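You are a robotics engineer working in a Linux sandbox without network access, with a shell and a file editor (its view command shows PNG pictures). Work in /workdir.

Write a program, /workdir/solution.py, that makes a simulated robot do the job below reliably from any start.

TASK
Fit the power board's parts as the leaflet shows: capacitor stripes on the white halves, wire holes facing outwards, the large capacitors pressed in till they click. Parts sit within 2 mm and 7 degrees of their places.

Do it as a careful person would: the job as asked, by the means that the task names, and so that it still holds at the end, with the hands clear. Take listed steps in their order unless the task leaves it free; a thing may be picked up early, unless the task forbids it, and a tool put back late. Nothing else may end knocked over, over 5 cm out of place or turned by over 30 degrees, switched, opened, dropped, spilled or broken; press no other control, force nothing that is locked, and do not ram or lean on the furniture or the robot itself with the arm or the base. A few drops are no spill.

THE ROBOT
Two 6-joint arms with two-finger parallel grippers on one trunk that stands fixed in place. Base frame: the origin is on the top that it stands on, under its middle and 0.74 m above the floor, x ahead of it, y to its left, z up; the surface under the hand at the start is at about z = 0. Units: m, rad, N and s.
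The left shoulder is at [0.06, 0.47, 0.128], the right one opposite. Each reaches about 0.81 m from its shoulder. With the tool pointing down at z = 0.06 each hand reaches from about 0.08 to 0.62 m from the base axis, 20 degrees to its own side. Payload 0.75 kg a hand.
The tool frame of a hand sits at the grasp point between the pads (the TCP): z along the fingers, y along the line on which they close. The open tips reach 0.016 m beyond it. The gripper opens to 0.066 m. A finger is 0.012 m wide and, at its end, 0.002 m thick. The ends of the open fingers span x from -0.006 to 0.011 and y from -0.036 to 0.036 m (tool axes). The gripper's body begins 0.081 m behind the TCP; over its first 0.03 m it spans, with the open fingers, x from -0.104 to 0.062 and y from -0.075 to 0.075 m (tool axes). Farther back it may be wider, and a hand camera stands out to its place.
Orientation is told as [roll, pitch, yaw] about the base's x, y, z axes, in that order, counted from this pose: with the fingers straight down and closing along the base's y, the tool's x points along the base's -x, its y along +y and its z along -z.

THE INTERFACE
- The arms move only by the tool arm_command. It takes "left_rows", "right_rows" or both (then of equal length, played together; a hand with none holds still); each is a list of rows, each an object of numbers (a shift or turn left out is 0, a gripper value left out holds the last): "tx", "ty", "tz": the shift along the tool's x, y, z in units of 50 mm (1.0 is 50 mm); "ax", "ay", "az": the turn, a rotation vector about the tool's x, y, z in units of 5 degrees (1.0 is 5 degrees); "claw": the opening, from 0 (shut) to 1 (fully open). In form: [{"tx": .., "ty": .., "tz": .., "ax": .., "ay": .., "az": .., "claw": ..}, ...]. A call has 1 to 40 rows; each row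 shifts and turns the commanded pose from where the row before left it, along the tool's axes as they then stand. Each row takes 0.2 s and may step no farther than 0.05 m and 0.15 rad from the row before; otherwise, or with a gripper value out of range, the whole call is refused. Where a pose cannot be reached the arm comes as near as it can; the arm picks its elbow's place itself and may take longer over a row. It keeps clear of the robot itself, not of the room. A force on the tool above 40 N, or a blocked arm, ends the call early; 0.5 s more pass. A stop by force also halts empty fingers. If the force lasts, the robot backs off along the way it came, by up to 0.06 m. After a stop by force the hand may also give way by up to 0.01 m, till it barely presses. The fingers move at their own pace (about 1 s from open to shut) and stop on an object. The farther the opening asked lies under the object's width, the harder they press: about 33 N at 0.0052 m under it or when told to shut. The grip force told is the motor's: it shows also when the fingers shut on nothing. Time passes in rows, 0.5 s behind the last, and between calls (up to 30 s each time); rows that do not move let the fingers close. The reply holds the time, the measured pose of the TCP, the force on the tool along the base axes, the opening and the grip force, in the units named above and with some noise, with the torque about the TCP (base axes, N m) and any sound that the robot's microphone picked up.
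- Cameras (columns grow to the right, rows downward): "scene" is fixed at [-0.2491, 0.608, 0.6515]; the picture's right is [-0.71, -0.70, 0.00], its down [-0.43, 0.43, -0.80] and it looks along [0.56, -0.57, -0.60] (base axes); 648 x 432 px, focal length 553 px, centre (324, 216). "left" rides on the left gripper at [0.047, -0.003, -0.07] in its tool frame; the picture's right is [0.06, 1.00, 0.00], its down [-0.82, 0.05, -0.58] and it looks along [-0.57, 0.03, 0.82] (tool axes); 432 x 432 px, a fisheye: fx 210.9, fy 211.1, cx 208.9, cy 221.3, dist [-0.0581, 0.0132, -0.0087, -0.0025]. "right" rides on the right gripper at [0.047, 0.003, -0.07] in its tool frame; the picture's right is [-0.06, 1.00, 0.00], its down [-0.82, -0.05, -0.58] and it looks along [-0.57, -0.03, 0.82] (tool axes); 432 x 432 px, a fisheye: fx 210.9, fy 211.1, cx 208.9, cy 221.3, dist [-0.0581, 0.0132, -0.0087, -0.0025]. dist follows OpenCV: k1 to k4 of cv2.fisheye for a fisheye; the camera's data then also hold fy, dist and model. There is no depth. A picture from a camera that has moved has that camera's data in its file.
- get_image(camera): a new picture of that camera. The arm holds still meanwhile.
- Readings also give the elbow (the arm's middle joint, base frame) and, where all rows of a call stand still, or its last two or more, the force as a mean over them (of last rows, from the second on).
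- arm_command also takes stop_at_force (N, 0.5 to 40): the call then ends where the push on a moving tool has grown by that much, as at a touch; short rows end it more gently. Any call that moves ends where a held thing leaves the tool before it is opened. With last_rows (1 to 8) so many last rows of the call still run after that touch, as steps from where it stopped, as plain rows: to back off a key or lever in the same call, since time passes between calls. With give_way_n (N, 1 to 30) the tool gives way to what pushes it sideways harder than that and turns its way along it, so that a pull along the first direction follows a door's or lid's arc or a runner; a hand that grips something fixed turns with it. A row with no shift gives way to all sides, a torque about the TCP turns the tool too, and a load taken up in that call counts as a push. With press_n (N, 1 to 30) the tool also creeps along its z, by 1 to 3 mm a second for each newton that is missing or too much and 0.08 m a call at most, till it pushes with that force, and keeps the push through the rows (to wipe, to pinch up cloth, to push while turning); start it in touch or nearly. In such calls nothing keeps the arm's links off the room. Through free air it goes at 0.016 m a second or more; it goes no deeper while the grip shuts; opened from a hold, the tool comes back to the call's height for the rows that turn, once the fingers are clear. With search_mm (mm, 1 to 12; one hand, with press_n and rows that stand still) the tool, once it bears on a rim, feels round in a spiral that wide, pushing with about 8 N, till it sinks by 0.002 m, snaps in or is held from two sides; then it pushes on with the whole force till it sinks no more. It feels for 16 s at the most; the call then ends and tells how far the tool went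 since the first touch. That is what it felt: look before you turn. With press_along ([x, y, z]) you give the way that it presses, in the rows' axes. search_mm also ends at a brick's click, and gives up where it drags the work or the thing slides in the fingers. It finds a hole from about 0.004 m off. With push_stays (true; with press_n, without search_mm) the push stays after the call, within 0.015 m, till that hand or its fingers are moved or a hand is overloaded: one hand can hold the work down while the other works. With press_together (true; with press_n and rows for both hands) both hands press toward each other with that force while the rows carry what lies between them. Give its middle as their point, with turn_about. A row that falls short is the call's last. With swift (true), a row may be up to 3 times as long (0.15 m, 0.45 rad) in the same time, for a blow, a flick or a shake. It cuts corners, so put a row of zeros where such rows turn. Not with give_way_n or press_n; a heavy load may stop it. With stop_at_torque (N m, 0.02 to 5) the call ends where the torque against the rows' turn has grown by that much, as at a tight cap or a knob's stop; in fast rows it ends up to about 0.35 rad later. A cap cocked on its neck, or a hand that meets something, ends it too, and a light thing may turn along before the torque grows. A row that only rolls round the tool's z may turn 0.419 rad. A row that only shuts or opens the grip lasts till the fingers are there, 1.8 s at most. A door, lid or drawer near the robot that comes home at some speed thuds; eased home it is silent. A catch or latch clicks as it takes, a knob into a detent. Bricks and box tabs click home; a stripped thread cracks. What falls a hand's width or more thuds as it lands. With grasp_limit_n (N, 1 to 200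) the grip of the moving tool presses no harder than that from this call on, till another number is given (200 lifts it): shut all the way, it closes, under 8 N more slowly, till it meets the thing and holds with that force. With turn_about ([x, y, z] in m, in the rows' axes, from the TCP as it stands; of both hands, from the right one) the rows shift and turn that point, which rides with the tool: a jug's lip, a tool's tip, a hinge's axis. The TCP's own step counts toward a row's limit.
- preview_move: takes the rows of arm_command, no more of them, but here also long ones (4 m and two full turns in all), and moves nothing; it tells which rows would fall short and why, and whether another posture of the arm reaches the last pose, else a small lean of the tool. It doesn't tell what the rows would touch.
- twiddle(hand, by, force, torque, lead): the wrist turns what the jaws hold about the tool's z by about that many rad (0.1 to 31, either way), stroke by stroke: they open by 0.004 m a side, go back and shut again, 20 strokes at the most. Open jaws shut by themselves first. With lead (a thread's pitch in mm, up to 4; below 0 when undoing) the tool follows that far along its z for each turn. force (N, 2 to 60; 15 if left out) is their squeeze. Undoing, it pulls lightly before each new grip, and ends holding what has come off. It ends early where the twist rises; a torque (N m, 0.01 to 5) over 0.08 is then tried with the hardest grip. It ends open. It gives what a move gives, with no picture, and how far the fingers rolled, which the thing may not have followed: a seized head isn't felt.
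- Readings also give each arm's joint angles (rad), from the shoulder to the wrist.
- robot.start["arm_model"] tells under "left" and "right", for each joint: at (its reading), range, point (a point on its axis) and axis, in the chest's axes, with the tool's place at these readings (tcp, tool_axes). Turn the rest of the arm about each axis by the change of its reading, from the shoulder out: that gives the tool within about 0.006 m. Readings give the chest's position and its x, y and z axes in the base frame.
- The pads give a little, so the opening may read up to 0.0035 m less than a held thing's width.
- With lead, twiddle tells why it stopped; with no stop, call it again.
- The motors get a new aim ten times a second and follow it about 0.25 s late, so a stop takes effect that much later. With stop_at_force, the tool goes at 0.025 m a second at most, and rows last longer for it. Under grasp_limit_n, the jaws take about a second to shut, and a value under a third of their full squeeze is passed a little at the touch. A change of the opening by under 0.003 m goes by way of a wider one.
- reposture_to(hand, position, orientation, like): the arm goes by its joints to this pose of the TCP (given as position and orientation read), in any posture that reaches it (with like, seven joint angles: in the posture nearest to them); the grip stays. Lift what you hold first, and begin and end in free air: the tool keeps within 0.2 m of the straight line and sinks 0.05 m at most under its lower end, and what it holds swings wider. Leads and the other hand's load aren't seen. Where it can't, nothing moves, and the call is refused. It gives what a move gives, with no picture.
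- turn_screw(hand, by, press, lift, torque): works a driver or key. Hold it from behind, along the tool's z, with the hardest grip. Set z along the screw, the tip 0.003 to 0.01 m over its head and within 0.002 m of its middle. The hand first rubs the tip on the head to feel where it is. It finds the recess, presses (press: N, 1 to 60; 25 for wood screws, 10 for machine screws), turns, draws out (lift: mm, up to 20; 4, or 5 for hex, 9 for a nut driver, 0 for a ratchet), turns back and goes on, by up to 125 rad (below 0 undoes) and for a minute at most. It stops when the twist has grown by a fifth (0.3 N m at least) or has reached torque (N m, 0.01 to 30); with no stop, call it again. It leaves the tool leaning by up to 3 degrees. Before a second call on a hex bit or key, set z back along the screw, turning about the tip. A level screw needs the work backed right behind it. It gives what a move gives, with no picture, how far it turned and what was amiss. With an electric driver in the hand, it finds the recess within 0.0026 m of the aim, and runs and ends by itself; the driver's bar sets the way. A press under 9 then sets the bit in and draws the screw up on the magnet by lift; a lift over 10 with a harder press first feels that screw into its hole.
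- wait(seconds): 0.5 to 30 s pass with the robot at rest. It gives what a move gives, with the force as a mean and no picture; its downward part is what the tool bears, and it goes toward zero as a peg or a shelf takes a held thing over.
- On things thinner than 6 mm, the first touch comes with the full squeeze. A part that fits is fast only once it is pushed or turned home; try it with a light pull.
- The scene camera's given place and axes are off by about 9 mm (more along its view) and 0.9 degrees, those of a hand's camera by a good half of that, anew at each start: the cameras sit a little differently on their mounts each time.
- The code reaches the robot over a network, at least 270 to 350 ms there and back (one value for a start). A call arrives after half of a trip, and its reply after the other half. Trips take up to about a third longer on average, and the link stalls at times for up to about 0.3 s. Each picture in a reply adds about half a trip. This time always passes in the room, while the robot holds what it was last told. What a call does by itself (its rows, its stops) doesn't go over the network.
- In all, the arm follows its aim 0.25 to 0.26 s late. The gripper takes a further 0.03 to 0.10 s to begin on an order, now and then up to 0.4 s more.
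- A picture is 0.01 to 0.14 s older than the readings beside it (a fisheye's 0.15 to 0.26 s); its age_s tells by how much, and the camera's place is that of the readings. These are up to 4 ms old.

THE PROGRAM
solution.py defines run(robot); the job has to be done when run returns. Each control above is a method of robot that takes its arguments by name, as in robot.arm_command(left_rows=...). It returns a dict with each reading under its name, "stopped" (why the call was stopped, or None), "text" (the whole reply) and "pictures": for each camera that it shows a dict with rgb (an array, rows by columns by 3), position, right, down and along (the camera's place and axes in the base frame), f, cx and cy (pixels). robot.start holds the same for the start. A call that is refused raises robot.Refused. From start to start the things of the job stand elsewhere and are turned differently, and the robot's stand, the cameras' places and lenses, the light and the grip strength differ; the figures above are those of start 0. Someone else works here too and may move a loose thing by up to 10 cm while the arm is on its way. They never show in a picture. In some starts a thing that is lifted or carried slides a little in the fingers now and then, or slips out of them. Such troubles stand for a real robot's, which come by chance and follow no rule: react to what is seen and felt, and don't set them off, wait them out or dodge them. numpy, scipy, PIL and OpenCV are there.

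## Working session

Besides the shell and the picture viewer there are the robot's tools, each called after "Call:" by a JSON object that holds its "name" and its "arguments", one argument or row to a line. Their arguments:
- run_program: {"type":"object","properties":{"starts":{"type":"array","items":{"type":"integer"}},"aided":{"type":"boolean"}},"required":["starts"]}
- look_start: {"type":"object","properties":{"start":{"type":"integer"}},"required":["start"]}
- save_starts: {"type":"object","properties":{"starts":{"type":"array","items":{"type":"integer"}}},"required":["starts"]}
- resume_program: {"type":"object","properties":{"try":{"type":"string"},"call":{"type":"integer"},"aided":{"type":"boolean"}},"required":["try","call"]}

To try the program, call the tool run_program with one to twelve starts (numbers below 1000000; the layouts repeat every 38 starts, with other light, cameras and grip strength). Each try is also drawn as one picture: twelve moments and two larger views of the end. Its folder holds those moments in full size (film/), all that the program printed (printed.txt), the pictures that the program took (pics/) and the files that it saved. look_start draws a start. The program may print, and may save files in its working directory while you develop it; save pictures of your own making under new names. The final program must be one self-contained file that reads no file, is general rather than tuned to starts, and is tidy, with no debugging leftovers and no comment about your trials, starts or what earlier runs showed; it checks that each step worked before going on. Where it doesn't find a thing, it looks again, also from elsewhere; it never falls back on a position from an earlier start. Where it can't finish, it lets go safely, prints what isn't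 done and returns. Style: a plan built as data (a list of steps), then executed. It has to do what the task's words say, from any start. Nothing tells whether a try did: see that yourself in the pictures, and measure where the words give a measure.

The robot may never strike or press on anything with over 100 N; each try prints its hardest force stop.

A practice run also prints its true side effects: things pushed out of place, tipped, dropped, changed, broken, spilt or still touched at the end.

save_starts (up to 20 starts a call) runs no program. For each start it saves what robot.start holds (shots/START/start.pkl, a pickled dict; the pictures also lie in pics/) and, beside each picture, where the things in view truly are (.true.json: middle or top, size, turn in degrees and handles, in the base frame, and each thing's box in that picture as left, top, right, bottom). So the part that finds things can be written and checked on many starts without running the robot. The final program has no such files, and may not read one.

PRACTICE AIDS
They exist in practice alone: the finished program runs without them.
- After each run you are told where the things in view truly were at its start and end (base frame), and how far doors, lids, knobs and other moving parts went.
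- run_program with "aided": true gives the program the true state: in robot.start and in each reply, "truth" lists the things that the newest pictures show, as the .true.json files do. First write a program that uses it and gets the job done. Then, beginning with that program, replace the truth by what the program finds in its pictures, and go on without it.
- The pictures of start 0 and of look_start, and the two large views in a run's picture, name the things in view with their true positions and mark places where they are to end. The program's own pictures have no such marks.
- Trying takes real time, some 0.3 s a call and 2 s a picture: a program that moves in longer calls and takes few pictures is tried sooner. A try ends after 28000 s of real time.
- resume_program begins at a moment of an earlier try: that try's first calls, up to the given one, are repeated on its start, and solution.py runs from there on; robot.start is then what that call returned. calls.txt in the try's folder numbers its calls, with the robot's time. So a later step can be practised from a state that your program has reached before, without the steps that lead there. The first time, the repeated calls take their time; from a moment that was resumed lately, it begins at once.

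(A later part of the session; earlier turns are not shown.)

Call:
{"name": "run_program", "arguments": {
  "starts": [164,153,154,158,161,166,176,179,181,182,188,159],
  "aided": false
}}

```text
start 164: the program ran to its end; ended at 2429 s after 972 calls; force stops 0; side effects: none; picture: runs/035_start164/film.png
truly, at the start (base frame, m): buzzer middle [0.431, -0.219, 0.01], turned -166.0 degrees; film capacitor middle [0.34, 0.02, 0.006], turned 41.0 degrees; screw terminal middle [0.026, 0.104, 0.006], turned 172.0 degrees; screw terminal middle [0.408, 0.506, 0.006], turned 156.0 degrees; choke middle [0.393, 0.093, 0.014], turned 10.0 degrees; small capacitor middle [0.392, -0.025, 0.008], turned 126.0 degrees; small capacitor middle [0.348, 0.141, 0.008], turned -2.0 degrees; power relay middle [0.197, -0.22, 0.007], turned -113.0 degrees; power relay middle [0.228, 0.184, 0.016], turned -82.0 degrees; power relay middle [0.309, 0.303, 0.023], turned 48.0 degrees; transformer middle [0.082, 0.251, 0.017], turned 81.0 degrees; heat sink middle [0.066, -0.185, 0.007], turned 61.0 degrees; large capacitor middle [0.239, 0.473, 0.013], turned -117.0 degrees; large capacitor middle [0.445, 0.374, 0.012], turned -91.0 degrees; power board holder middle [0.225, 0.03, 0.014], turned -90.0 degrees; narrow parts block middle [0.275, -0.165, 0.006], turned -90.0 degrees
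truly, at the end (base frame, m): buzzer middle [0.225, -0.054, 0.026], turned 89.0 degrees; film capacitor middle [0.211, 0.1, 0.029], turned -90.0 degrees; screw terminal middle [0.173, 0.066, 0.028], turned -90.0 degrees; screw terminal middle [0.173, 0.108, 0.028], turned -90.0 degrees; choke middle [0.221, 0.054, 0.03], turned 90.0 degrees; small capacitor middle [0.225, -0.02, 0.032], turned -179.0 degrees; small capacitor middle [0.225, 0.016, 0.032], turned 2.0 degrees; power relay middle [0.183, -0.046, 0.032], turned -90.0 degrees; power relay middle [0.183, -0.01, 0.032], turned -90.0 degrees; power relay middle [0.183, 0.026, 0.032], turned -90.0 degrees; transformer middle [0.257, 0.098, 0.033], turned -90.0 degrees; heat sink middle [0.267, -0.044, 0.038], turned -90.0 degrees; large capacitor middle [0.265, 0.044, 0.039], turned -90.0 degrees; large capacitor middle [0.265, 0.002, 0.04], turned -90.0 degrees; thumb nut middle [0.243, -0.361, 0.021], turned -90.0 degrees; control knob middle [0.301, -0.337, 0.022], turned -90.0 degrees
fit the transformer at (-70, 32) mm of the board: the left arm was stopped: stopped in row 12 (left hand): the held thing left the tool; the commanded pose is now the measured one
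fit the heat sink at (72, 42) mm of the board: the right arm was stopped: stopped in row 1 (right hand): the held thing left the tool; the commanded pose is now the measured one
fit the heat sink at (72, 42) mm of the board: the fingers missed the heat sink
All parts are fitted.

start 153: the program ran to its end; ended at 2552 s after 1142 calls; force stops 0; side effects: none; picture: runs/035_start153/film.png
truly, at the start (base frame, m): buzzer middle [0.464, -0.058, 0.01], turned -176.0 degrees; film capacitor middle [0.225, 0.18, 0.006], turned -68.0 degrees; screw terminal middle [0.171, 0.182, 0.006], turned 136.0 degrees; screw terminal middle [0.214, 0.451, 0.006], turned -14.0 degrees; choke middle [0.132, 0.058, 0.014], turned 97.0 degrees; small capacitor middle [0.09, 0.11, 0.008], turned 54.0 degrees; small capacitor middle [0.446, 0.439, 0.008], turned 98.0 degrees; power relay middle [0.259, -0.179, 0.023], turned 113.0 degrees; power relay middle [0.151, 0.114, 0.016], turned 21.0 degrees; power relay middle [0.4, -0.008, 0.016], turned 119.0 degrees; transformer middle [0.394, 0.139, 0.017], turned 140.0 degrees; heat sink middle [0.458, 0.07, 0.007], turned 173.0 degrees; large capacitor middle [0.168, 0.296, 0.013], turned 53.0 degrees; large capacitor middle [0.349, 0.182, 0.013], turned -119.0 degrees; clock module middle [0.409, -0.361, 0.017], turned -90.0 degrees; leaflet middle [0.589, -0.51, 0.133], turned -90.0 degrees
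truly, at the end (base frame, m): buzzer middle [0.274, -0.056, 0.026], turned -89.0 degrees; film capacitor middle [0.261, 0.098, 0.029], turned -91.0 degrees; screw terminal middle [0.223, 0.107, 0.028], turned -91.0 degrees; screw terminal middle [0.113, 0.382, 0.006], turned -30.0 degrees; choke middle [0.27, 0.053, 0.03], turned 90.0 degrees; small capacitor middle [0.274, -0.022, 0.032], turned -180.0 degrees; small capacitor middle [0.274, 0.015, 0.032], turned -1.0 degrees; power relay middle [0.232, -0.047, 0.032], turned -90.0 degrees; power relay middle [0.232, 0.025, 0.032], turned -90.0 degrees; power relay middle [0.232, -0.011, 0.032], turned -90.0 degrees; transformer middle [0.307, 0.096, 0.033], turned -90.0 degrees; heat sink middle [0.316, -0.046, 0.038], turned -90.0 degrees; large capacitor middle [0.314, 0.042, 0.039], turned -90.0 degrees; large capacitor middle [0.314, 0.0, 0.039], turned -90.0 degrees; spacer middle [0.235, -0.361, 0.025], turned -90.0 degrees; thumb nut middle [0.293, -0.361, 0.021], turned -90.0 degrees
fit the buzzer at (82, 0) mm of the board: the right arm was stopped: stopped in row 15 (right hand): the held thing left the tool; the commanded pose is now the measured one
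fit the screw terminal at (-38, -52) mm of the board: there is no way to get at the screw terminal
fit the screw terminal at (-38, -52) mm of the board: there is no way to get at the screw terminal
fit the screw terminal at (-38, -52) mm of the board: there is no way to get at the screw terminal
fit the screw terminal at (-38, -52) mm of the board: there is no way to get at the screw terminal
fit the screw terminal at (-38, -52) mm of the board: there is no way to get at the screw terminal
fit the screw terminal at (-38, -52) mm of the board: there is no way to get at the screw terminal
fit the screw terminal at (-38, -52) mm of the board: there is no way to get at the screw terminal
fit the screw terminal at (-38, -52) mm of the board: there is no way to get at the screw terminal
fit the small capacitor at (12, 0) mm of the board: the right arm was stopped: stopped in row 1 (right hand): the held thing left the tool; the commanded pose is now the measured one
make sure of the screw terminal at (-38, -52) mm of the board: the left arm fell short of its aim
make sure of the screw terminal at (-38, -52) mm of the board: the left arm fell short of its aim
make sure of the screw terminal at (-38, -52) mm of the board: no screw terminal was found
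Not done: the screw terminal at (-38, -52) mm of the board

start 154: the program ran to its end; ended at 1831 s after 814 calls; force stops 1, the hardest at 42 N; side effects: none; picture: runs/035_start154/film.png
truly, at the start (base frame, m): buzzer middle [0.41, 0.11, 0.01], turned -9.0 degrees; film capacitor middle [0.404, -0.132, 0.006], turned -110.0 degrees; screw terminal middle [0.456, 0.1, 0.006], turned 132.0 degrees; screw terminal middle [0.261, 0.118, 0.006], turned 170.0 degrees; choke middle [0.384, 0.42, 0.014], turned -132.0 degrees; small capacitor middle [0.426, 0.075, 0.008], turned -124.0 degrees; small capacitor middle [0.217, 0.246, 0.023], turned -160.0 degrees; power relay middle [0.475, -0.156, 0.016], turned -10.0 degrees; power relay middle [0.212, 0.34, 0.022], turned 32.0 degrees; power relay middle [0.125, 0.072, 0.016], turned -79.0 degrees; transformer middle [0.06, 0.084, 0.017], turned -144.0 degrees; heat sink middle [0.417, -0.042, 0.007], turned -30.0 degrees; large capacitor middle [0.305, 0.427, 0.013], turned 30.0 degrees; large capacitor middle [0.592, 0.302, 0.013], turned 87.0 degrees; clock module middle [0.409, -0.411, 0.017], turned -90.0 degrees; control knob middle [0.351, -0.387, 0.022], turned -90.0 degrees
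truly, at the end (base frame, m): buzzer middle [0.275, -0.104, 0.026], turned 93.0 degrees; film capacitor middle [0.261, 0.05, 0.029], turned 90.0 degrees; screw terminal middle [0.223, 0.016, 0.028], turned -91.0 degrees; screw terminal middle [0.223, 0.058, 0.028], turned -91.0 degrees; choke middle [0.271, 0.004, 0.03], turned -90.0 degrees; small capacitor middle [0.275, -0.034, 0.032], turned 0.0 degrees; small capacitor middle [0.275, -0.07, 0.032], turned -179.0 degrees; power relay middle [0.233, -0.096, 0.032], turned -89.0 degrees; power relay middle [0.233, -0.024, 0.032], turned -90.0 degrees; power relay middle [0.233, -0.06, 0.032], turned -90.0 degrees; transformer middle [0.307, 0.048, 0.033], turned -90.0 degrees; heat sink middle [0.317, -0.094, 0.038], turned -91.0 degrees; large capacitor middle [0.315, -0.006, 0.039], turned -90.0 degrees; large capacitor middle [0.315, -0.048, 0.039], turned -90.0 degrees; spacer middle [0.293, -0.363, 0.025], turned -90.0 degrees; spacer middle [0.235, -0.363, 0.025], turned -90.0 degrees
All parts are fitted.

start 158: the program ran to its end; ended at 2371 s after 976 calls; force stops 0; side effects: none; picture: runs/035_start158/film.png
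truly, at the start (base frame, m): buzzer middle [0.342, -0.271, 0.016], turned 4.0 degrees; film capacitor middle [0.455, 0.29, 0.019], turned 119.0 degrees; screw terminal middle [0.369, -0.105, 0.006], turned -100.0 degrees; screw terminal middle [0.312, 0.095, 0.006], turned -147.0 degrees; choke middle [0.119, 0.188, 0.014], turned -127.0 degrees; small capacitor middle [0.412, -0.143, 0.008], turned -17.0 degrees; small capacitor middle [0.282, 0.219, 0.022], turned -179.0 degrees; power relay middle [0.451, -0.075, 0.016], turned 137.0 degrees; power relay middle [0.427, 0.038, 0.016], turned 162.0 degrees; power relay middle [0.295, 0.375, 0.016], turned -54.0 degrees; transformer middle [0.184, 0.383, 0.017], turned -67.0 degrees; heat sink middle [0.504, -0.25, 0.007], turned 168.0 degrees; large capacitor middle [0.389, 0.214, 0.03], turned 119.0 degrees; large capacitor middle [0.112, 0.024, 0.013], turned -133.0 degrees; power board holder middle [0.275, -0.07, 0.014], turned -90.0 degrees; wide parts block middle [0.336, 0.219, 0.006], turned -89.0 degrees
truly, at the end (base frame, m): buzzer middle [0.275, -0.154, 0.026], turned -89.0 degrees; film capacitor middle [0.261, 0.0, 0.029], turned 90.0 degrees; screw terminal middle [0.223, -0.034, 0.028], turned -90.0 degrees; screw terminal middle [0.223, 0.008, 0.028], turned -90.0 degrees; choke middle [0.271, -0.046, 0.03], turned 90.0 degrees; small capacitor middle [0.275, -0.12, 0.032], turned -177.0 degrees; small capacitor middle [0.275, -0.084, 0.032], turned -1.0 degrees; power relay middle [0.233, -0.146, 0.032], turned -90.0 degrees; power relay middle [0.233, -0.11, 0.032], turned -90.0 degrees; power relay middle [0.233, -0.074, 0.032], turned -90.0 degrees; transformer middle [0.307, -0.002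, 0.033], turned -90.0 degrees; heat sink middle [0.317, -0.144, 0.038], turned -90.0 degrees; large capacitor middle [0.315, -0.055, 0.04], turned -90.0 degrees; large capacitor middle [0.315, -0.098, 0.04], turned -90.0 degrees; spacer middle [0.235, -0.365, 0.025], turned -90.0 degrees; thumb nut middle [0.293, -0.365, 0.021], turned -90.0 degrees
fit the heat sink at (72, 42) mm of the board: the heat sink does not show where it was
All parts are fitted.

start 161: the program ran to its end; ended at 2025 s after 854 calls; force stops 0; side effects: none; picture: runs/035_start161/film.png
truly, at the start (base frame, m): buzzer middle [0.449, -0.042, 0.01], turned -4.0 degrees; film capacitor middle [0.396, -0.041, 0.006], turned 56.0 degrees; screw terminal middle [0.143, -0.069, 0.006], turned 174.0 degrees; screw terminal middle [0.026, 0.274, 0.006], turned -79.0 degrees; choke middle [0.269, 0.131, 0.01], turned 179.0 degrees; small capacitor middle [0.131, -0.016, 0.008], turned -27.0 degrees; small capacitor middle [0.445, 0.111, 0.008], turned 143.0 degrees; power relay middle [0.262, -0.191, 0.023], turned 152.0 degrees; power relay middle [0.159, 0.251, 0.016], turned 46.0 degrees; power relay middle [0.081, 0.056, 0.016], turned 98.0 degrees; transformer middle [0.071, 0.119, 0.017], turned 147.0 degrees; heat sink middle [0.446, 0.038, 0.007], turned 28.0 degrees; large capacitor middle [0.445, 0.32, 0.03], turned 34.0 degrees; large capacitor middle [0.341, 0.438, 0.013], turned 51.0 degrees; power board holder middle [0.275, -0.02, 0.014], turned -90.0 degrees; narrow parts block middle [0.316, -0.189, 0.006], turned -89.0 degrees
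truly, at the end (base frame, m): buzzer middle [0.275, -0.104, 0.026], turned 88.0 degrees; film capacitor middle [0.261, 0.05, 0.029], turned 90.0 degrees; screw terminal middle [0.223, 0.016, 0.028], turned -90.0 degrees; screw terminal middle [0.223, 0.058, 0.028], turned -91.0 degrees; choke middle [0.271, 0.004, 0.03], turned 90.0 degrees; small capacitor middle [0.275, -0.07, 0.032], turned -180.0 degrees; small capacitor middle [0.275, -0.034, 0.032], turned -1.0 degrees; power relay middle [0.233, -0.096, 0.032], turned -90.0 degrees; power relay middle [0.233, -0.024, 0.032], turned -90.0 degrees; power relay middle [0.233, -0.06, 0.032], turned -90.0 degrees; transformer middle [0.307, 0.048, 0.033], turned -90.0 degrees; heat sink middle [0.317, -0.094, 0.038], turned -90.0 degrees; large capacitor middle [0.315, -0.048, 0.04], turned -90.0 degrees; large capacitor middle [0.315, -0.006, 0.039], turned -90.0 degrees; spacer middle [0.293, -0.363, 0.025], turned -90.0 degrees; spacer middle [0.235, -0.363, 0.025], turned -90.0 degrees
All parts are fitted.

start 166: the program ran to its end; ended at 2213 s after 917 calls; force stops 0; side effects: none; picture: runs/035_start166/film.png
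truly, at the start (base frame, m): buzzer middle [0.133, 0.017, 0.01], turned -137.0 degrees; film capacitor middle [0.419, -0.08, 0.006], turned 121.0 degrees; screw terminal middle [0.202, 0.401, 0.006], turned -55.0 degrees; screw terminal middle [0.434, 0.33, 0.019], turned 110.0 degrees; choke middle [0.514, 0.297, 0.014], turned 26.0 degrees; small capacitor middle [0.15, -0.254, 0.008], turned -5.0 degrees; small capacitor middle [0.162, 0.294, 0.008], turned 75.0 degrees; power relay middle [0.384, -0.007, 0.016], turned -142.0 degrees; power relay middle [0.421, -0.132, 0.016], turned -14.0 degrees; power relay middle [0.287, 0.138, 0.016], turned 150.0 degrees; transformer middle [0.096, 0.097, 0.017], turned -73.0 degrees; heat sink middle [0.42, 0.105, 0.007], turned 27.0 degrees; large capacitor middle [0.223, 0.434, 0.013], turned 62.0 degrees; large capacitor middle [0.102, 0.202, 0.013], turned -178.0 degrees; clock module middle [0.409, -0.411, 0.017], turned -90.0 degrees; control knob middle [0.351, -0.387, 0.022], turned -90.0 degrees
truly, at the end (base frame, m): buzzer middle [0.275, -0.104, 0.026], turned -94.0 degrees; film capacitor middle [0.261, 0.05, 0.029], turned -90.0 degrees; screw terminal middle [0.223, 0.058, 0.028], turned -90.0 degrees; screw terminal middle [0.223, 0.016, 0.028], turned -90.0 degrees; choke middle [0.271, 0.004, 0.03], turned 91.0 degrees; small capacitor middle [0.275, -0.07, 0.032], turned 176.0 degrees; small capacitor middle [0.275, -0.034, 0.032], turned 0.0 degrees; power relay middle [0.233, -0.06, 0.032], turned -90.0 degrees; power relay middle [0.233, -0.096, 0.032], turned -91.0 degrees; power relay middle [0.233, -0.024, 0.032], turned -90.0 degrees; transformer middle [0.307, 0.048, 0.033], turned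 -90.0 degrees; heat sink middle [0.317, -0.094, 0.038], turned -90.0 degrees; large capacitor middle [0.315, -0.006, 0.039], turned -90.0 degrees; large capacitor middle [0.315, -0.048, 0.039], turned -90.0 degrees; spacer middle [0.293, -0.363, 0.025], turned -90.0 degrees; spacer middle [0.235, -0.363, 0.025], turned -90.0 degrees
fit the choke at (-26, -4) mm of the board: the choke at (-26, -4) mm of the board does not sit well
All parts are fitted.

start 176: the program ran to its end; ended at 2484 s after 1077 calls; force stops 0; side effects: none; picture: runs/035_start176/film.png
truly, at the start (base frame, m): buzzer middle [0.345, -0.069, 0.01], turned 160.0 degrees; film capacitor middle [0.422, 0.147, 0.006], turned 89.0 degrees; screw terminal middle [0.107, 0.352, 0.006], turned 166.0 degrees; screw terminal middle [0.124, 0.087, 0.006], turned -96.0 degrees; choke middle [0.198, 0.27, 0.021], turned 150.0 degrees; small capacitor middle [0.347, -0.187, 0.008], turned -163.0 degrees; small capacitor middle [0.483, 0.227, 0.008], turned 54.0 degrees; power relay middle [0.089, -0.149, 0.016], turned -65.0 degrees; power relay middle [0.513, 0.196, 0.016], turned 142.0 degrees; power relay middle [0.405, -0.047, 0.016], turned 58.0 degrees; transformer middle [0.034, 0.271, 0.017], turned -65.0 degrees; heat sink middle [0.481, -0.33, 0.007], turned 41.0 degrees; large capacitor middle [0.251, 0.373, 0.013], turned 131.0 degrees; large capacitor middle [0.368, 0.074, 0.013], turned 68.0 degrees; power board holder middle [0.225, -0.07, 0.014], turned -90.0 degrees; leaflet middle [0.559, -0.06, 0.133], turned -92.0 degrees
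truly, at the end (base frame, m): buzzer middle [0.225, -0.154, 0.026], turned -92.0 degrees; film capacitor middle [0.211, 0.0, 0.029], turned 90.0 degrees; screw terminal middle [0.173, 0.008, 0.028], turned -90.0 degrees; screw terminal middle [0.173, -0.034, 0.028], turned -91.0 degrees; choke middle [0.221, -0.046, 0.03], turned 90.0 degrees; small capacitor middle [0.225, -0.12, 0.032], turned 180.0 degrees; small capacitor middle [0.225, -0.084, 0.032], turned 1.0 degrees; power relay middle [0.183, -0.146, 0.032], turned -90.0 degrees; power relay middle [0.183, -0.074, 0.032], turned -90.0 degrees; power relay middle [0.183, -0.11, 0.032], turned -90.0 degrees; transformer middle [0.257, -0.002, 0.033], turned -90.0 degrees; heat sink middle [0.267, -0.144, 0.038], turned -91.0 degrees; large capacitor middle [0.265, -0.056, 0.04], turned -90.0 degrees; large capacitor middle [0.265, -0.097, 0.04], turned -90.0 degrees; thumb nut middle [0.243, -0.365, 0.021], turned -90.0 degrees; spacer middle [0.243, -0.413, 0.025], turned -90.0 degrees
All parts are fitted.

start 179: the program ran to its end; ended at 2320 s after 974 calls; force stops 0; side effects: none; picture: runs/035_start179/film.png
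truly, at the start (base frame, m): buzzer middle [0.436, -0.324, 0.01], turned 155.0 degrees; film capacitor middle [0.102, 0.038, 0.006], turned 150.0 degrees; screw terminal middle [0.354, 0.005, 0.006], turned -87.0 degrees; screw terminal middle [0.362, 0.372, 0.006], turned 105.0 degrees; choke middle [0.387, 0.008, 0.014], turned -169.0 degrees; small capacitor middle [0.195, -0.202, 0.011], turned -118.0 degrees; small capacitor middle [0.353, -0.036, 0.008], turned 5.0 degrees; power relay middle [0.33, -0.163, 0.016], turned 162.0 degrees; power relay middle [0.066, 0.353, 0.016], turned 124.0 degrees; power relay middle [0.109, -0.099, 0.016], turned 6.0 degrees; transformer middle [0.153, 0.206, 0.023], turned -118.0 degrees; heat sink middle [0.127, -0.275, 0.007], turned -32.0 degrees; large capacitor middle [0.275, 0.421, 0.013], turned 9.0 degrees; large capacitor middle [0.194, 0.399, 0.013], turned -158.0 degrees; clock module middle [0.359, -0.461, 0.017], turned -90.0 degrees; blade fuse middle [0.359, -0.413, 0.017], turned -90.0 degrees
truly, at the end (base frame, m): buzzer middle [0.225, -0.154, 0.026], turned 85.0 degrees; film capacitor middle [0.211, 0.0, 0.029], turned -90.0 degrees; screw terminal middle [0.173, -0.034, 0.028], turned -90.0 degrees; screw terminal middle [0.173, 0.008, 0.028], turned -90.0 degrees; choke middle [0.221, -0.046, 0.03], turned -92.0 degrees; small capacitor middle [0.225, -0.12, 0.032], turned -180.0 degrees; small capacitor middle [0.225, -0.084, 0.032], turned 1.0 degrees; power relay middle [0.183, -0.146, 0.032], turned -90.0 degrees; power relay middle [0.183, -0.074, 0.032], turned -91.0 degrees; power relay middle [0.183, -0.11, 0.032], turned -90.0 degrees; transformer middle [0.257, -0.002, 0.033],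 turned -90.0 degrees; heat sink middle [0.267, -0.144, 0.038], turned -90.0 degrees; large capacitor middle [0.265, -0.056, 0.039], turned -90.0 degrees; large capacitor middle [0.265, -0.098, 0.039], turned -90.0 degrees; thumb nut middle [0.243, -0.365, 0.021], turned -90.0 degrees; spacer middle [0.243, -0.413, 0.025], turned -90.0 degrees
fit the screw terminal at (-80, -52) mm of the board: the right arm was stopped: stopped in row 15 (right hand): the held thing left the tool; the commanded pose is now the measured one
fit the small capacitor at (48, 0) mm of the board: the left arm was stopped: stopped in row 22 (left hand): the held thing left the tool; the commanded pose is now the measured one
fit the power relay at (2, -42) mm of the board: the fingers did not get round the power relay
fit the heat sink at (72, 42) mm of the board: the right arm was stopped: stopped in row 1 (right hand): the held thing left the tool; the commanded pose is now the measured one
All parts are fitted.

start 181: the program ran to its end; ended at 2480 s after 1047 calls; force stops 0; side effects: none; picture: runs/035_start181/film.png
truly, at the start (base frame, m): buzzer middle [0.169, -0.16, 0.01], turned -157.0 degrees; film capacitor middle [0.157, 0.35, 0.006], turned -10.0 degrees; screw terminal middle [0.379, 0.069, 0.006], turned 175.0 degrees; screw terminal middle [0.209, 0.244, 0.019], turned -21.0 degrees; choke middle [0.331, 0.179, 0.014], turned -25.0 degrees; small capacitor middle [0.231, -0.224, 0.008], turned 155.0 degrees; small capacitor middle [0.177, 0.163, 0.008], turned 85.0 degrees; power relay middle [0.418, -0.052, 0.016], turned -79.0 degrees; power relay middle [0.429, 0.028, 0.016], turned -23.0 degrees; transformer middle [0.31, 0.375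, 0.023], turned 0.0 degrees; heat sink middle [0.137, 0.054, 0.007], turned -81.0 degrees; large capacitor middle [0.393, 0.134, 0.013], turned -3.0 degrees; large capacitor middle [0.293, 0.487, 0.013], turned -46.0 degrees; power board holder middle [0.275, 0.03, 0.014], turned -90.0 degrees; narrow parts block middle [0.325, -0.165, 0.006], turned -90.0 degrees; wide parts block middle [0.332, 0.308, 0.006], turned -90.0 degrees
truly, at the end (base frame, m): buzzer middle [0.275, -0.054, 0.026], turned 88.0 degrees; film capacitor middle [0.261, 0.1, 0.029], turned 90.0 degrees; screw terminal middle [0.223, 0.066, 0.028], turned -90.0 degrees; screw terminal middle [0.223, 0.108, 0.028], turned -90.0 degrees; choke middle [0.271, 0.054, 0.03], turned 90.0 degrees; small capacitor middle [0.275, -0.02, 0.032], turned 178.0 degrees; small capacitor middle [0.275, 0.016, 0.032], turned 0.0 degrees; power relay middle [0.233, -0.046, 0.032], turned -90.0 degrees; power relay middle [0.233, 0.026, 0.032], turned -90.0 degrees; power relay middle [0.233, -0.01, 0.032], turned -90.0 degrees; transformer middle [0.307, 0.098, 0.033], turned -90.0 degrees; heat sink middle [0.317, -0.044, 0.038], turned -91.0 degrees; large capacitor middle [0.315, 0.002, 0.039], turned -90.0 degrees; large capacitor middle [0.315, 0.044, 0.039], turned -90.0 degrees; thumb nut middle [0.293, -0.362, 0.021], turned -90.0 degrees; spacer middle [0.235, -0.362, 0.025], turned -90.0 degrees
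fit the screw terminal at (-38, -52) mm of the board: the fingers missed the screw terminal
fit the heat sink at (72, 42) mm of the board: the left arm was stopped: stopped in row 21 (left hand): the held thing left the tool; the commanded pose is now the measured one
All parts are fitted.

start 182: the program ran to its end; ended at 2387 s after 1017 calls; force stops 0; side effects: none; picture: runs/035_start182/film.png
truly, at the start (base frame, m): buzzer middle [0.266, -0.243, 0.016], turned -151.0 degrees; film capacitor middle [0.1, 0.133, 0.006], turned -169.0 degrees; screw terminal middle [0.503, 0.253, 0.006], turned 85.0 degrees; screw terminal middle [0.147, 0.279, 0.006], turned -135.0 degrees; choke middle [0.102, 0.042, 0.014], turned 50.0 degrees; small capacitor middle [0.085, -0.117, 0.008], turned -74.0 degrees; small capacitor middle [0.389, -0.062, 0.008], turned -116.0 degrees; power relay middle [0.418, -0.012, 0.016], turned -20.0 degrees; power relay middle [0.11, 0.209, 0.016], turned 22.0 degrees; power relay middle [0.444, 0.042, 0.016], turned -23.0 degrees; transformer middle [0.412, 0.102, 0.017], turned 48.0 degrees; heat sink middle [0.059, -0.203, 0.007], turned -3.0 degrees; large capacitor middle [0.13, 0.364, 0.013], turned -14.0 degrees; large capacitor middle [0.225, 0.257, 0.03], turned 62.0 degrees; power board holder middle [0.275, -0.02, 0.014], turned -90.0 degrees; narrow parts block middle [0.354, -0.245, 0.006], turned -91.0 degrees
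truly, at the end (base frame, m): buzzer middle [0.275, -0.104, 0.026], turned 91.0 degrees; film capacitor middle [0.261, 0.05, 0.029], turned -90.0 degrees; screw terminal middle [0.223, 0.016, 0.028], turned -91.0 degrees; screw terminal middle [0.223, 0.058, 0.028], turned -90.0 degrees; choke middle [0.271, 0.004, 0.03], turned -90.0 degrees; small capacitor middle [0.275, -0.07, 0.032], turned -179.0 degrees; small capacitor middle [0.275, -0.034, 0.032], turned -2.0 degrees; power relay middle [0.233, -0.096, 0.032], turned -90.0 degrees; power relay middle [0.233, -0.024, 0.032], turned -90.0 degrees; power relay middle [0.233, -0.06, 0.032], turned -90.0 degrees; transformer middle [0.307, 0.048, 0.033], turned -90.0 degrees; heat sink middle [0.317, -0.094, 0.038], turned -89.0 degrees; large capacitor middle [0.315, -0.005, 0.04], turned -90.0 degrees; large capacitor middle [0.314, -0.048, 0.04], turned -90.0 degrees; spacer middle [0.293, -0.363, 0.025], turned -90.0 degrees; spacer middle [0.235, -0.363, 0.025], turned -90.0 degrees
fit the power relay at (2, -42) mm of the board: the left arm was stopped: stopped in row 38 (left hand): the held thing left the tool; the commanded pose is now the measured one
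fit the large capacitor at (-16, 40) mm of the board: the large capacitor does not show where it was
All parts are fitted.

start 188: the program ran to its end; ended at 2298 s after 916 calls; force stops 0; side effects: none; picture: runs/035_start188/film.png
truly, at the start (base frame, m): buzzer middle [0.105, -0.205, 0.01], turned 11.0 degrees; film capacitor middle [0.404, -0.013, 0.006], turned -26.0 degrees; screw terminal middle [0.065, 0.341, 0.006], turned 171.0 degrees; screw terminal middle [0.138, 0.312, 0.006], turned -63.0 degrees; choke middle [0.03, 0.145, 0.014], turned 97.0 degrees; small capacitor middle [0.224, -0.328, 0.012], turned -2.0 degrees; small capacitor middle [-0.007, 0.098, 0.008], turned -111.0 degrees; power relay middle [0.075, 0.033, 0.016], turned -137.0 degrees; power relay middle [0.395, -0.059, 0.016], turned 108.0 degrees; power relay middle [0.441, 0.257, 0.016], turned -135.0 degrees; transformer middle [0.262, 0.39, 0.017], turned -2.0 degrees; heat sink middle [0.385, -0.15, 0.007], turned 0.0 degrees; large capacitor middle [0.257, 0.278, 0.03], turned -83.0 degrees; large capacitor middle [0.412, 0.083, 0.013], turned -35.0 degrees; clock module middle [0.359, -0.461, 0.017], turned -90.0 degrees; blade fuse middle [0.359, -0.413, 0.017], turned -90.0 degrees
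truly, at the end (base frame, m): buzzer middle [0.225, -0.154, 0.026], turned -89.0 degrees; film capacitor middle [0.211, 0.0, 0.029], turned 90.0 degrees; screw terminal middle [0.173, 0.008, 0.028], turned -90.0 degrees; screw terminal middle [0.173, -0.034, 0.028], turned -91.0 degrees; choke middle [0.221, -0.046, 0.03], turned -86.0 degrees; small capacitor middle [0.225, -0.12, 0.032], turned 178.0 degrees; small capacitor middle [0.225, -0.084, 0.032], turned 0.0 degrees; power relay middle [0.183, -0.11, 0.032], turned -90.0 degrees; power relay middle [0.183, -0.146, 0.032], turned -90.0 degrees; power relay middle [0.183, -0.074, 0.032], turned -90.0 degrees; transformer middle [0.257, -0.002, 0.033], turned -90.0 degrees; heat sink middle [0.267, -0.144, 0.038], turned -91.0 degrees; large capacitor middle [0.265, -0.057, 0.04], turned -90.0 degrees; large capacitor middle [0.265, -0.098, 0.039], turned -90.0 degrees; thumb nut middle [0.243, -0.365, 0.021], turned -90.0 degrees; spacer middle [0.243, -0.413, 0.025], turned -90.0 degrees
All parts are fitted.

start 159: the program ran to its end; ended at 2712 s after 1126 calls; force stops 0; side effects: none; picture: runs/035_start159/film.png
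truly, at the start (base frame, m): buzzer middle [0.168, 0.023, 0.01], turned -57.0 degrees; film capacitor middle [0.405, 0.014, 0.006], turned 153.0 degrees; screw terminal middle [0.439, 0.012, 0.006], turned -55.0 degrees; screw terminal middle [0.215, 0.419, 0.006], turned 110.0 degrees; choke middle [0.159, 0.154, 0.014], turned 136.0 degrees; small capacitor middle [0.383, -0.056, 0.008], turned -115.0 degrees; small capacitor middle [0.346, 0.411, 0.008], turned 47.0 degrees; power relay middle [0.179, -0.182, 0.016], turned -60.0 degrees; power relay middle [0.492, 0.259, 0.007], turned -94.0 degrees; power relay middle [0.494, 0.302, 0.007], turned -108.0 degrees; transformer middle [0.171, 0.309, 0.017], turned -160.0 degrees; heat sink middle [0.406, -0.131, 0.007], turned 93.0 degrees; large capacitor middle [0.489, 0.095, 0.018], turned 101.0 degrees; large capacitor middle [0.419, 0.125, 0.013], turned 170.0 degrees; clock module middle [0.409, -0.411, 0.017], turned -90.0 degrees; control knob middle [0.351, -0.387, 0.022], turned -90.0 degrees
truly, at the end (base frame, m): buzzer middle [0.275, -0.104, 0.026], turned -90.0 degrees; film capacitor middle [0.261, 0.05, 0.029], turned 90.0 degrees; screw terminal middle [0.223, 0.016, 0.028], turned -90.0 degrees; screw terminal middle [0.223, 0.058, 0.028], turned -90.0 degrees; choke middle [0.271, 0.004, 0.03], turned -89.0 degrees; small capacitor middle [0.275, -0.07, 0.032], turned 180.0 degrees; small capacitor middle [0.275, -0.034, 0.032], turned 1.0 degrees; power relay middle [0.233, -0.096, 0.032], turned -90.0 degrees; power relay middle [0.233, -0.06, 0.032], turned -90.0 degrees; power relay middle [0.233, -0.024, 0.032], turned -90.0 degrees; transformer middle [0.307, 0.048, 0.033],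 turned -90.0 degrees; heat sink middle [0.317, -0.094, 0.038], turned -90.0 degrees; large capacitor middle [0.315, -0.006, 0.039], turned -90.0 degrees; large capacitor middle [0.315, -0.048, 0.039], turned -90.0 degrees; spacer middle [0.293, -0.363, 0.025], turned -90.0 degrees; spacer middle [0.235, -0.363, 0.025], turned -90.0 degrees
fit the buzzer at (82, 0) mm of the board: the fingers missed the buzzer
fit the buzzer at (82, 0) mm of the board: the fingers missed the buzzer
All parts are fitted.
```

```bash
cd /workdir; cmp solution.py runs/035_start159/solution.py && echo "solution.py = tested file"; cat runs/035_start153/printed.txt; wc -l runs/035_start153/calls.txt; ls runs/035_start153/pics | wc -l; head -5 runs/035_start153/calls.txt | cut -c1-200; cat dev/sheet.py; grep -n "LEAFLET =" -A18 solution.py; grep -n "def place_pose" -A5 solution.py
```

```text
solution.py = tested file
fit the buzzer at (82, 0) mm of the board: the right arm was stopped: stopped in row 15 (right hand): the held thing left the tool; the commanded pose is now the measured one
fit the screw terminal at (-38, -52) mm of the board: there is no way to get at the screw terminal
fit the screw terminal at (-38, -52) mm of the board: there is no way to get at the screw terminal
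fit the screw terminal at (-38, -52) mm of the board: there is no way to get at the screw terminal
fit the screw terminal at (-38, -52) mm of the board: there is no way to get at the screw terminal
fit the screw terminal at (-38, -52) mm of the board: there is no way to get at the screw terminal
fit the screw terminal at (-38, -52) mm of the board: there is no way to get at the screw terminal
fit the screw terminal at (-38, -52) mm of the board: there is no way to get at the screw terminal
fit the screw terminal at (-38, -52) mm of the board: there is no way to get at the screw terminal
fit the small capacitor at (12, 0) mm of the board: the right arm was stopped: stopped in row 1 (right hand): the held thing left the tool; the commanded pose is now the measured one
make sure of the screw terminal at (-38, -52) mm of the board: the left arm fell short of its aim
make sure of the screw terminal at (-38, -52) mm of the board: the left arm fell short of its aim
make sure of the screw terminal at (-38, -52) mm of the board: no screw terminal was found
Not done: the screw terminal at (-38, -52) mm of the board
1140 runs/035_start153/calls.txt
686
1 0.9 s reposture_to
2 1.9 s reposture_to
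3 3.3 s arm_command
4 5.1 s arm_command
5 5.4 s get_image
import sys,glob,os,cv2,numpy as np
def sheet(run,lo,hi,out,cols=5,size=320,pick=None):
    fs=sorted((int(os.path.basename(f).split('_')[0]),f) for f in glob.glob(f'/workdir/runs/{run}/pics/*.png'))
    fs=[(n,f) for n,f in fs if (n in pick if pick else lo<=n<=hi)]; ims=[]
    for n,f in fs:
        im=cv2.resize(cv2.imread(f),(size,size),interpolation=cv2.INTER_AREA if size<432 else cv2.INTER_CUBIC); cv2.putText(im,os.path.basename(f)[:-4],(2,14),0,0.5,(0,255,255),1); ims.append(im)
    while len(ims)%cols: ims.append(ims[0]*0)
    cv2.imwrite(out,np.vstack([np.hstack(ims[i:i+cols]) for i in range(0,len(ims),cols)])); print([n for n,_ in fs])
if __name__=='__main__': sheet(sys.argv[1],int(sys.argv[2]),int(sys.argv[3]),sys.argv[4],*map(int,sys.argv[5:]))
729:LEAFLET = [
730-    ("film capacitor", -72, -14, 0),
731-    ("buzzer", 82, 0, 0),
732-    ("screw terminal", -80, -52, 0),
733-    ("screw terminal", -38, -52, 0),
734-    ("choke", -26, -4, 0),
735-    ("small capacitor", 12, 0, 90),
736-    ("small capacitor", 48, 0, -90),
737-    ("power relay", 2, -42, 0),
738-    ("power relay", 38, -42, 0),
739-    ("power relay", 74, -42, 0),
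740-    ("transformer", -70, 32, 0),
741-    ("heat sink", 72, 42, 0),
742-    ("large capacitor", -16, 40, 0),
743-    ("large capacitor", 26, 40, 0),
744-]
745-
746-
747-def pin_points(name):
751:def place_pose(x, y, degrees):
752-    return pose(rz(degrees * DEG), (x * MM, y * MM, 0))
753-
754-
755-HOLES = np.vstack([moved(place_pose(*place), pin_points(name)) for name, *place in LEAFLET])
756-
```

View /workdir/runs/035_start153/film.png

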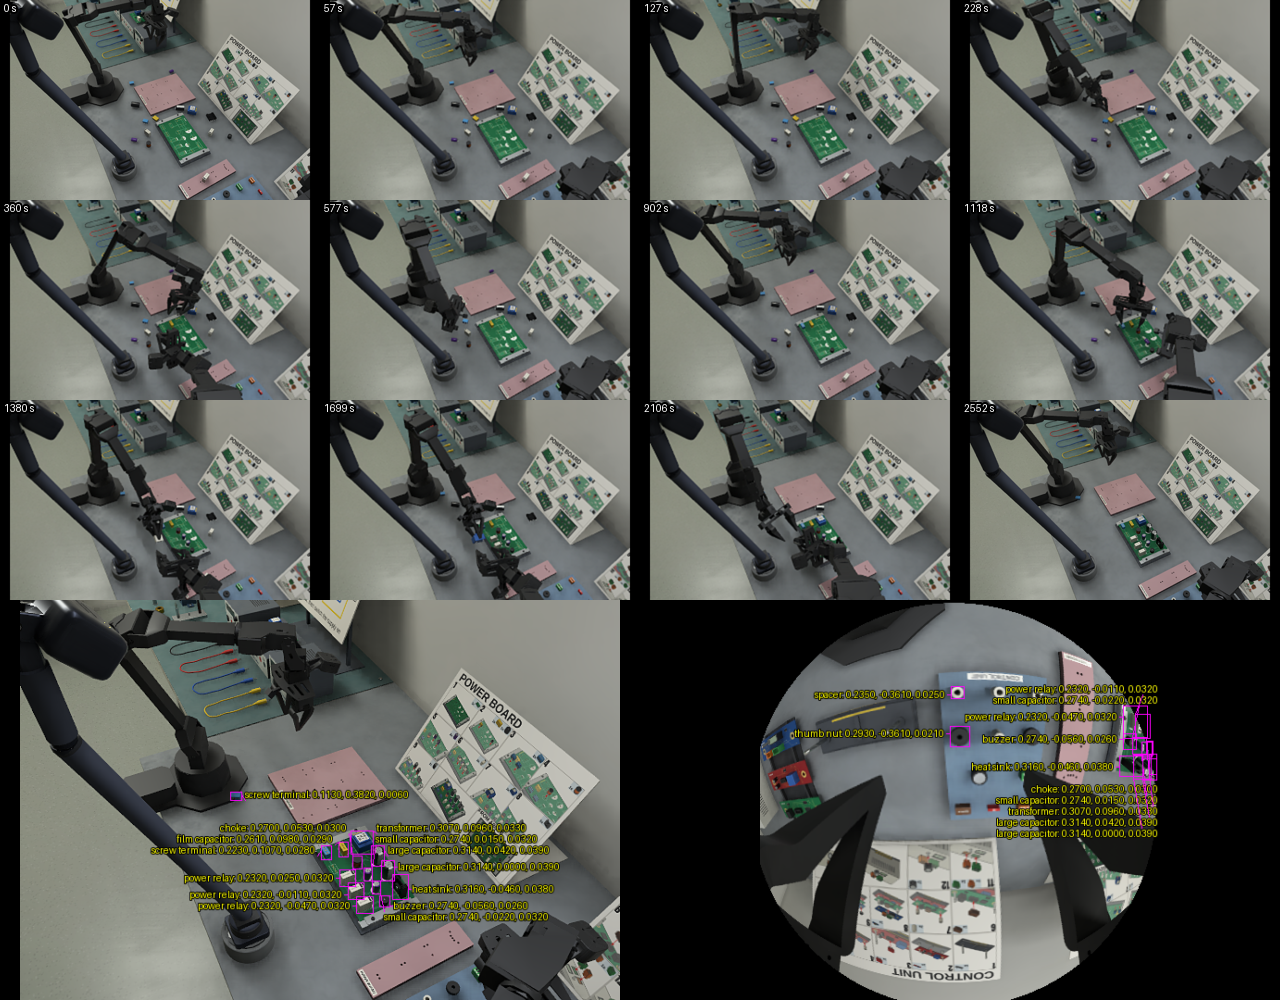

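View /workdir/runs/035_start179/film.png

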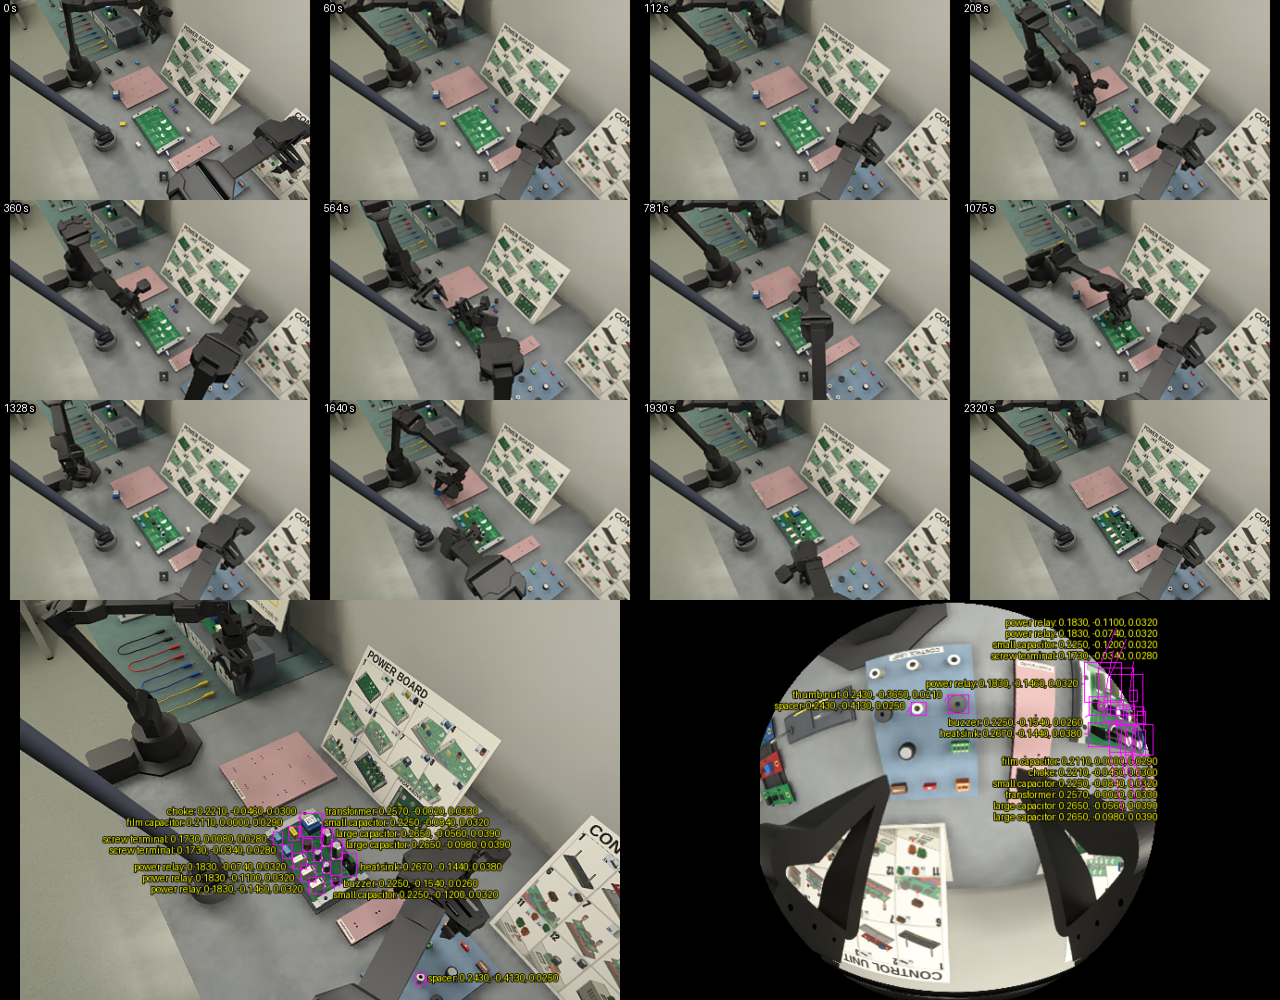

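```bash
cd /workdir; ls runs/035_start153/film; python - <<'E'
import cv2,glob,numpy as np
fs=sorted(glob.glob('runs/035_start153/film/*.png'))
print([(f.split('/')[-1],cv2.imread(f).shape) for f in fs])
ims=[]
for f in fs[:12]:
    im=cv2.imread(f); h,w=im.shape[:2]
    c=im[int(h*.25):int(h*.75),int(w*.2):int(w*.6)]
    c=cv2.resize(c,(420,350),interpolation=cv2.INTER_CUBIC); cv2.putText(c,f.split('/')[-1],(2,14),0,0.5,(0,255,255),1); ims.append(c)
cv2.imwrite('tmp/a.png',np.vstack([np.hstack(ims[i:i+4]) for i in range(0,12,4)]))
E
awk '$2>430 && $2<900' runs/035_start153/calls.txt | grep -c . ; awk '$2>430 && $2<900' runs/035_start153/calls.txt | grep get_image | awk '{printf "%s:%s ",$1,$2}'; echo; ls runs/035_start153/pics/*.png | sed 's/.*\///' | sed -n 60,140p | tr '\n' ' '
```

```text
00_0s.png
01_57s.png
02_127s.png
03_228s.png
04_360s.png
05_577s.png
06_902s.png
07_1118s.png
08_1380s.png
09_1699s.png
10_2106s.png
11_2552s.png
[('00_0s.png', (400, 640, 3)), ('01_57s.png', (400, 640, 3)), ('02_127s.png', (400, 640, 3)), ('03_228s.png', (400, 640, 3)), ('04_360s.png', (400, 640, 3)), ('05_577s.png', (400, 640, 3)), ('06_902s.png', (400, 640, 3)), ('07_1118s.png', (400, 640, 3)), ('08_1380s.png', (400, 640, 3)), ('09_1699s.png', (400, 640, 3)), ('10_2106s.png', (400, 640, 3)), ('11_2552s.png', (400, 640, 3))]
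199
179:441.4 181:444.6 184:459.7 192:475.1 194:482.2 205:508.7 206:509.2 208:513.5 210:517.7 212:522.0 215:533.7 228:550.6 230:555.0 232:557.5 235:567.8 237:572.6 239:577.3 241:583.7 249:601.0 252:610.9 253:611.5 255:615.7 257:619.9 259:624.2 262:636.7 264:644.4 273:665.7 274:666.2 276:670.5 278:674.7 280:679.0 284:695.6 298:718.1 300:723.8 302:727.3 304:729.5 306:732.0 308:734.6 310:736.8 312:739.3 314:742.3 316:744.5 318:747.6 320:749.8 323:756.0 325:759.1 327:761.5 329:763.7 331:766.0 333:768.4 335:770.6 337:772.9 339:775.9 341:778.1 344:813.7 346:817.0 349:826.1 351:829.4 354:839.3 356:843.1 359:853.4 361:856.8 364:866.6 366:869.8 369:879.2 371:882.4 374:892.0 376:895.2 
1098_left.png 1101_right.png 110_left.png 1112_right.png 1115_right.png 1118_left.png 1120_left.png 1122_left.png 1124_left.png 1127_right.png 1129_right.png 1132_left.png 1134_left.png 1140_left.png 1142_left.png 1154_left.png 1156_left.png 1158_left.png 115_left.png 1160_left.png 1162_left.png 1164_left.png 1166_left.png 1168_left.png 1170_left.png 1172_left.png 1174_left.png 1176_left.png 1178_left.png 1180_left.png 1182_left.png 1184_left.png 1186_left.png 1189_right.png 118_left.png 1191_right.png 1193_right.png 1195_right.png 1197_right.png 1199_right.png 1201_right.png 1203_right.png 1205_right.png 1207_right.png 120_left.png 128_left.png 130_right.png 142_right.png 143_left.png 145_left.png 148_left.png 150_left.png 155_right.png 170_left.png 172_left.png 174_right.png 177_right.png 179_right.png 187_right.png 188_left.png 190_left.png 192_left.png 200_left.png 202_left.png 205_left.png 207_left.png 210_right.png 213_right.png 215_right.png 218_left.png 227_left.png 229_right.png 241_right.png 242_left.png 244_left.png 247_left.png 249_left.png 252_right.png 266_right.png 268_right.png 270_left.png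 
```

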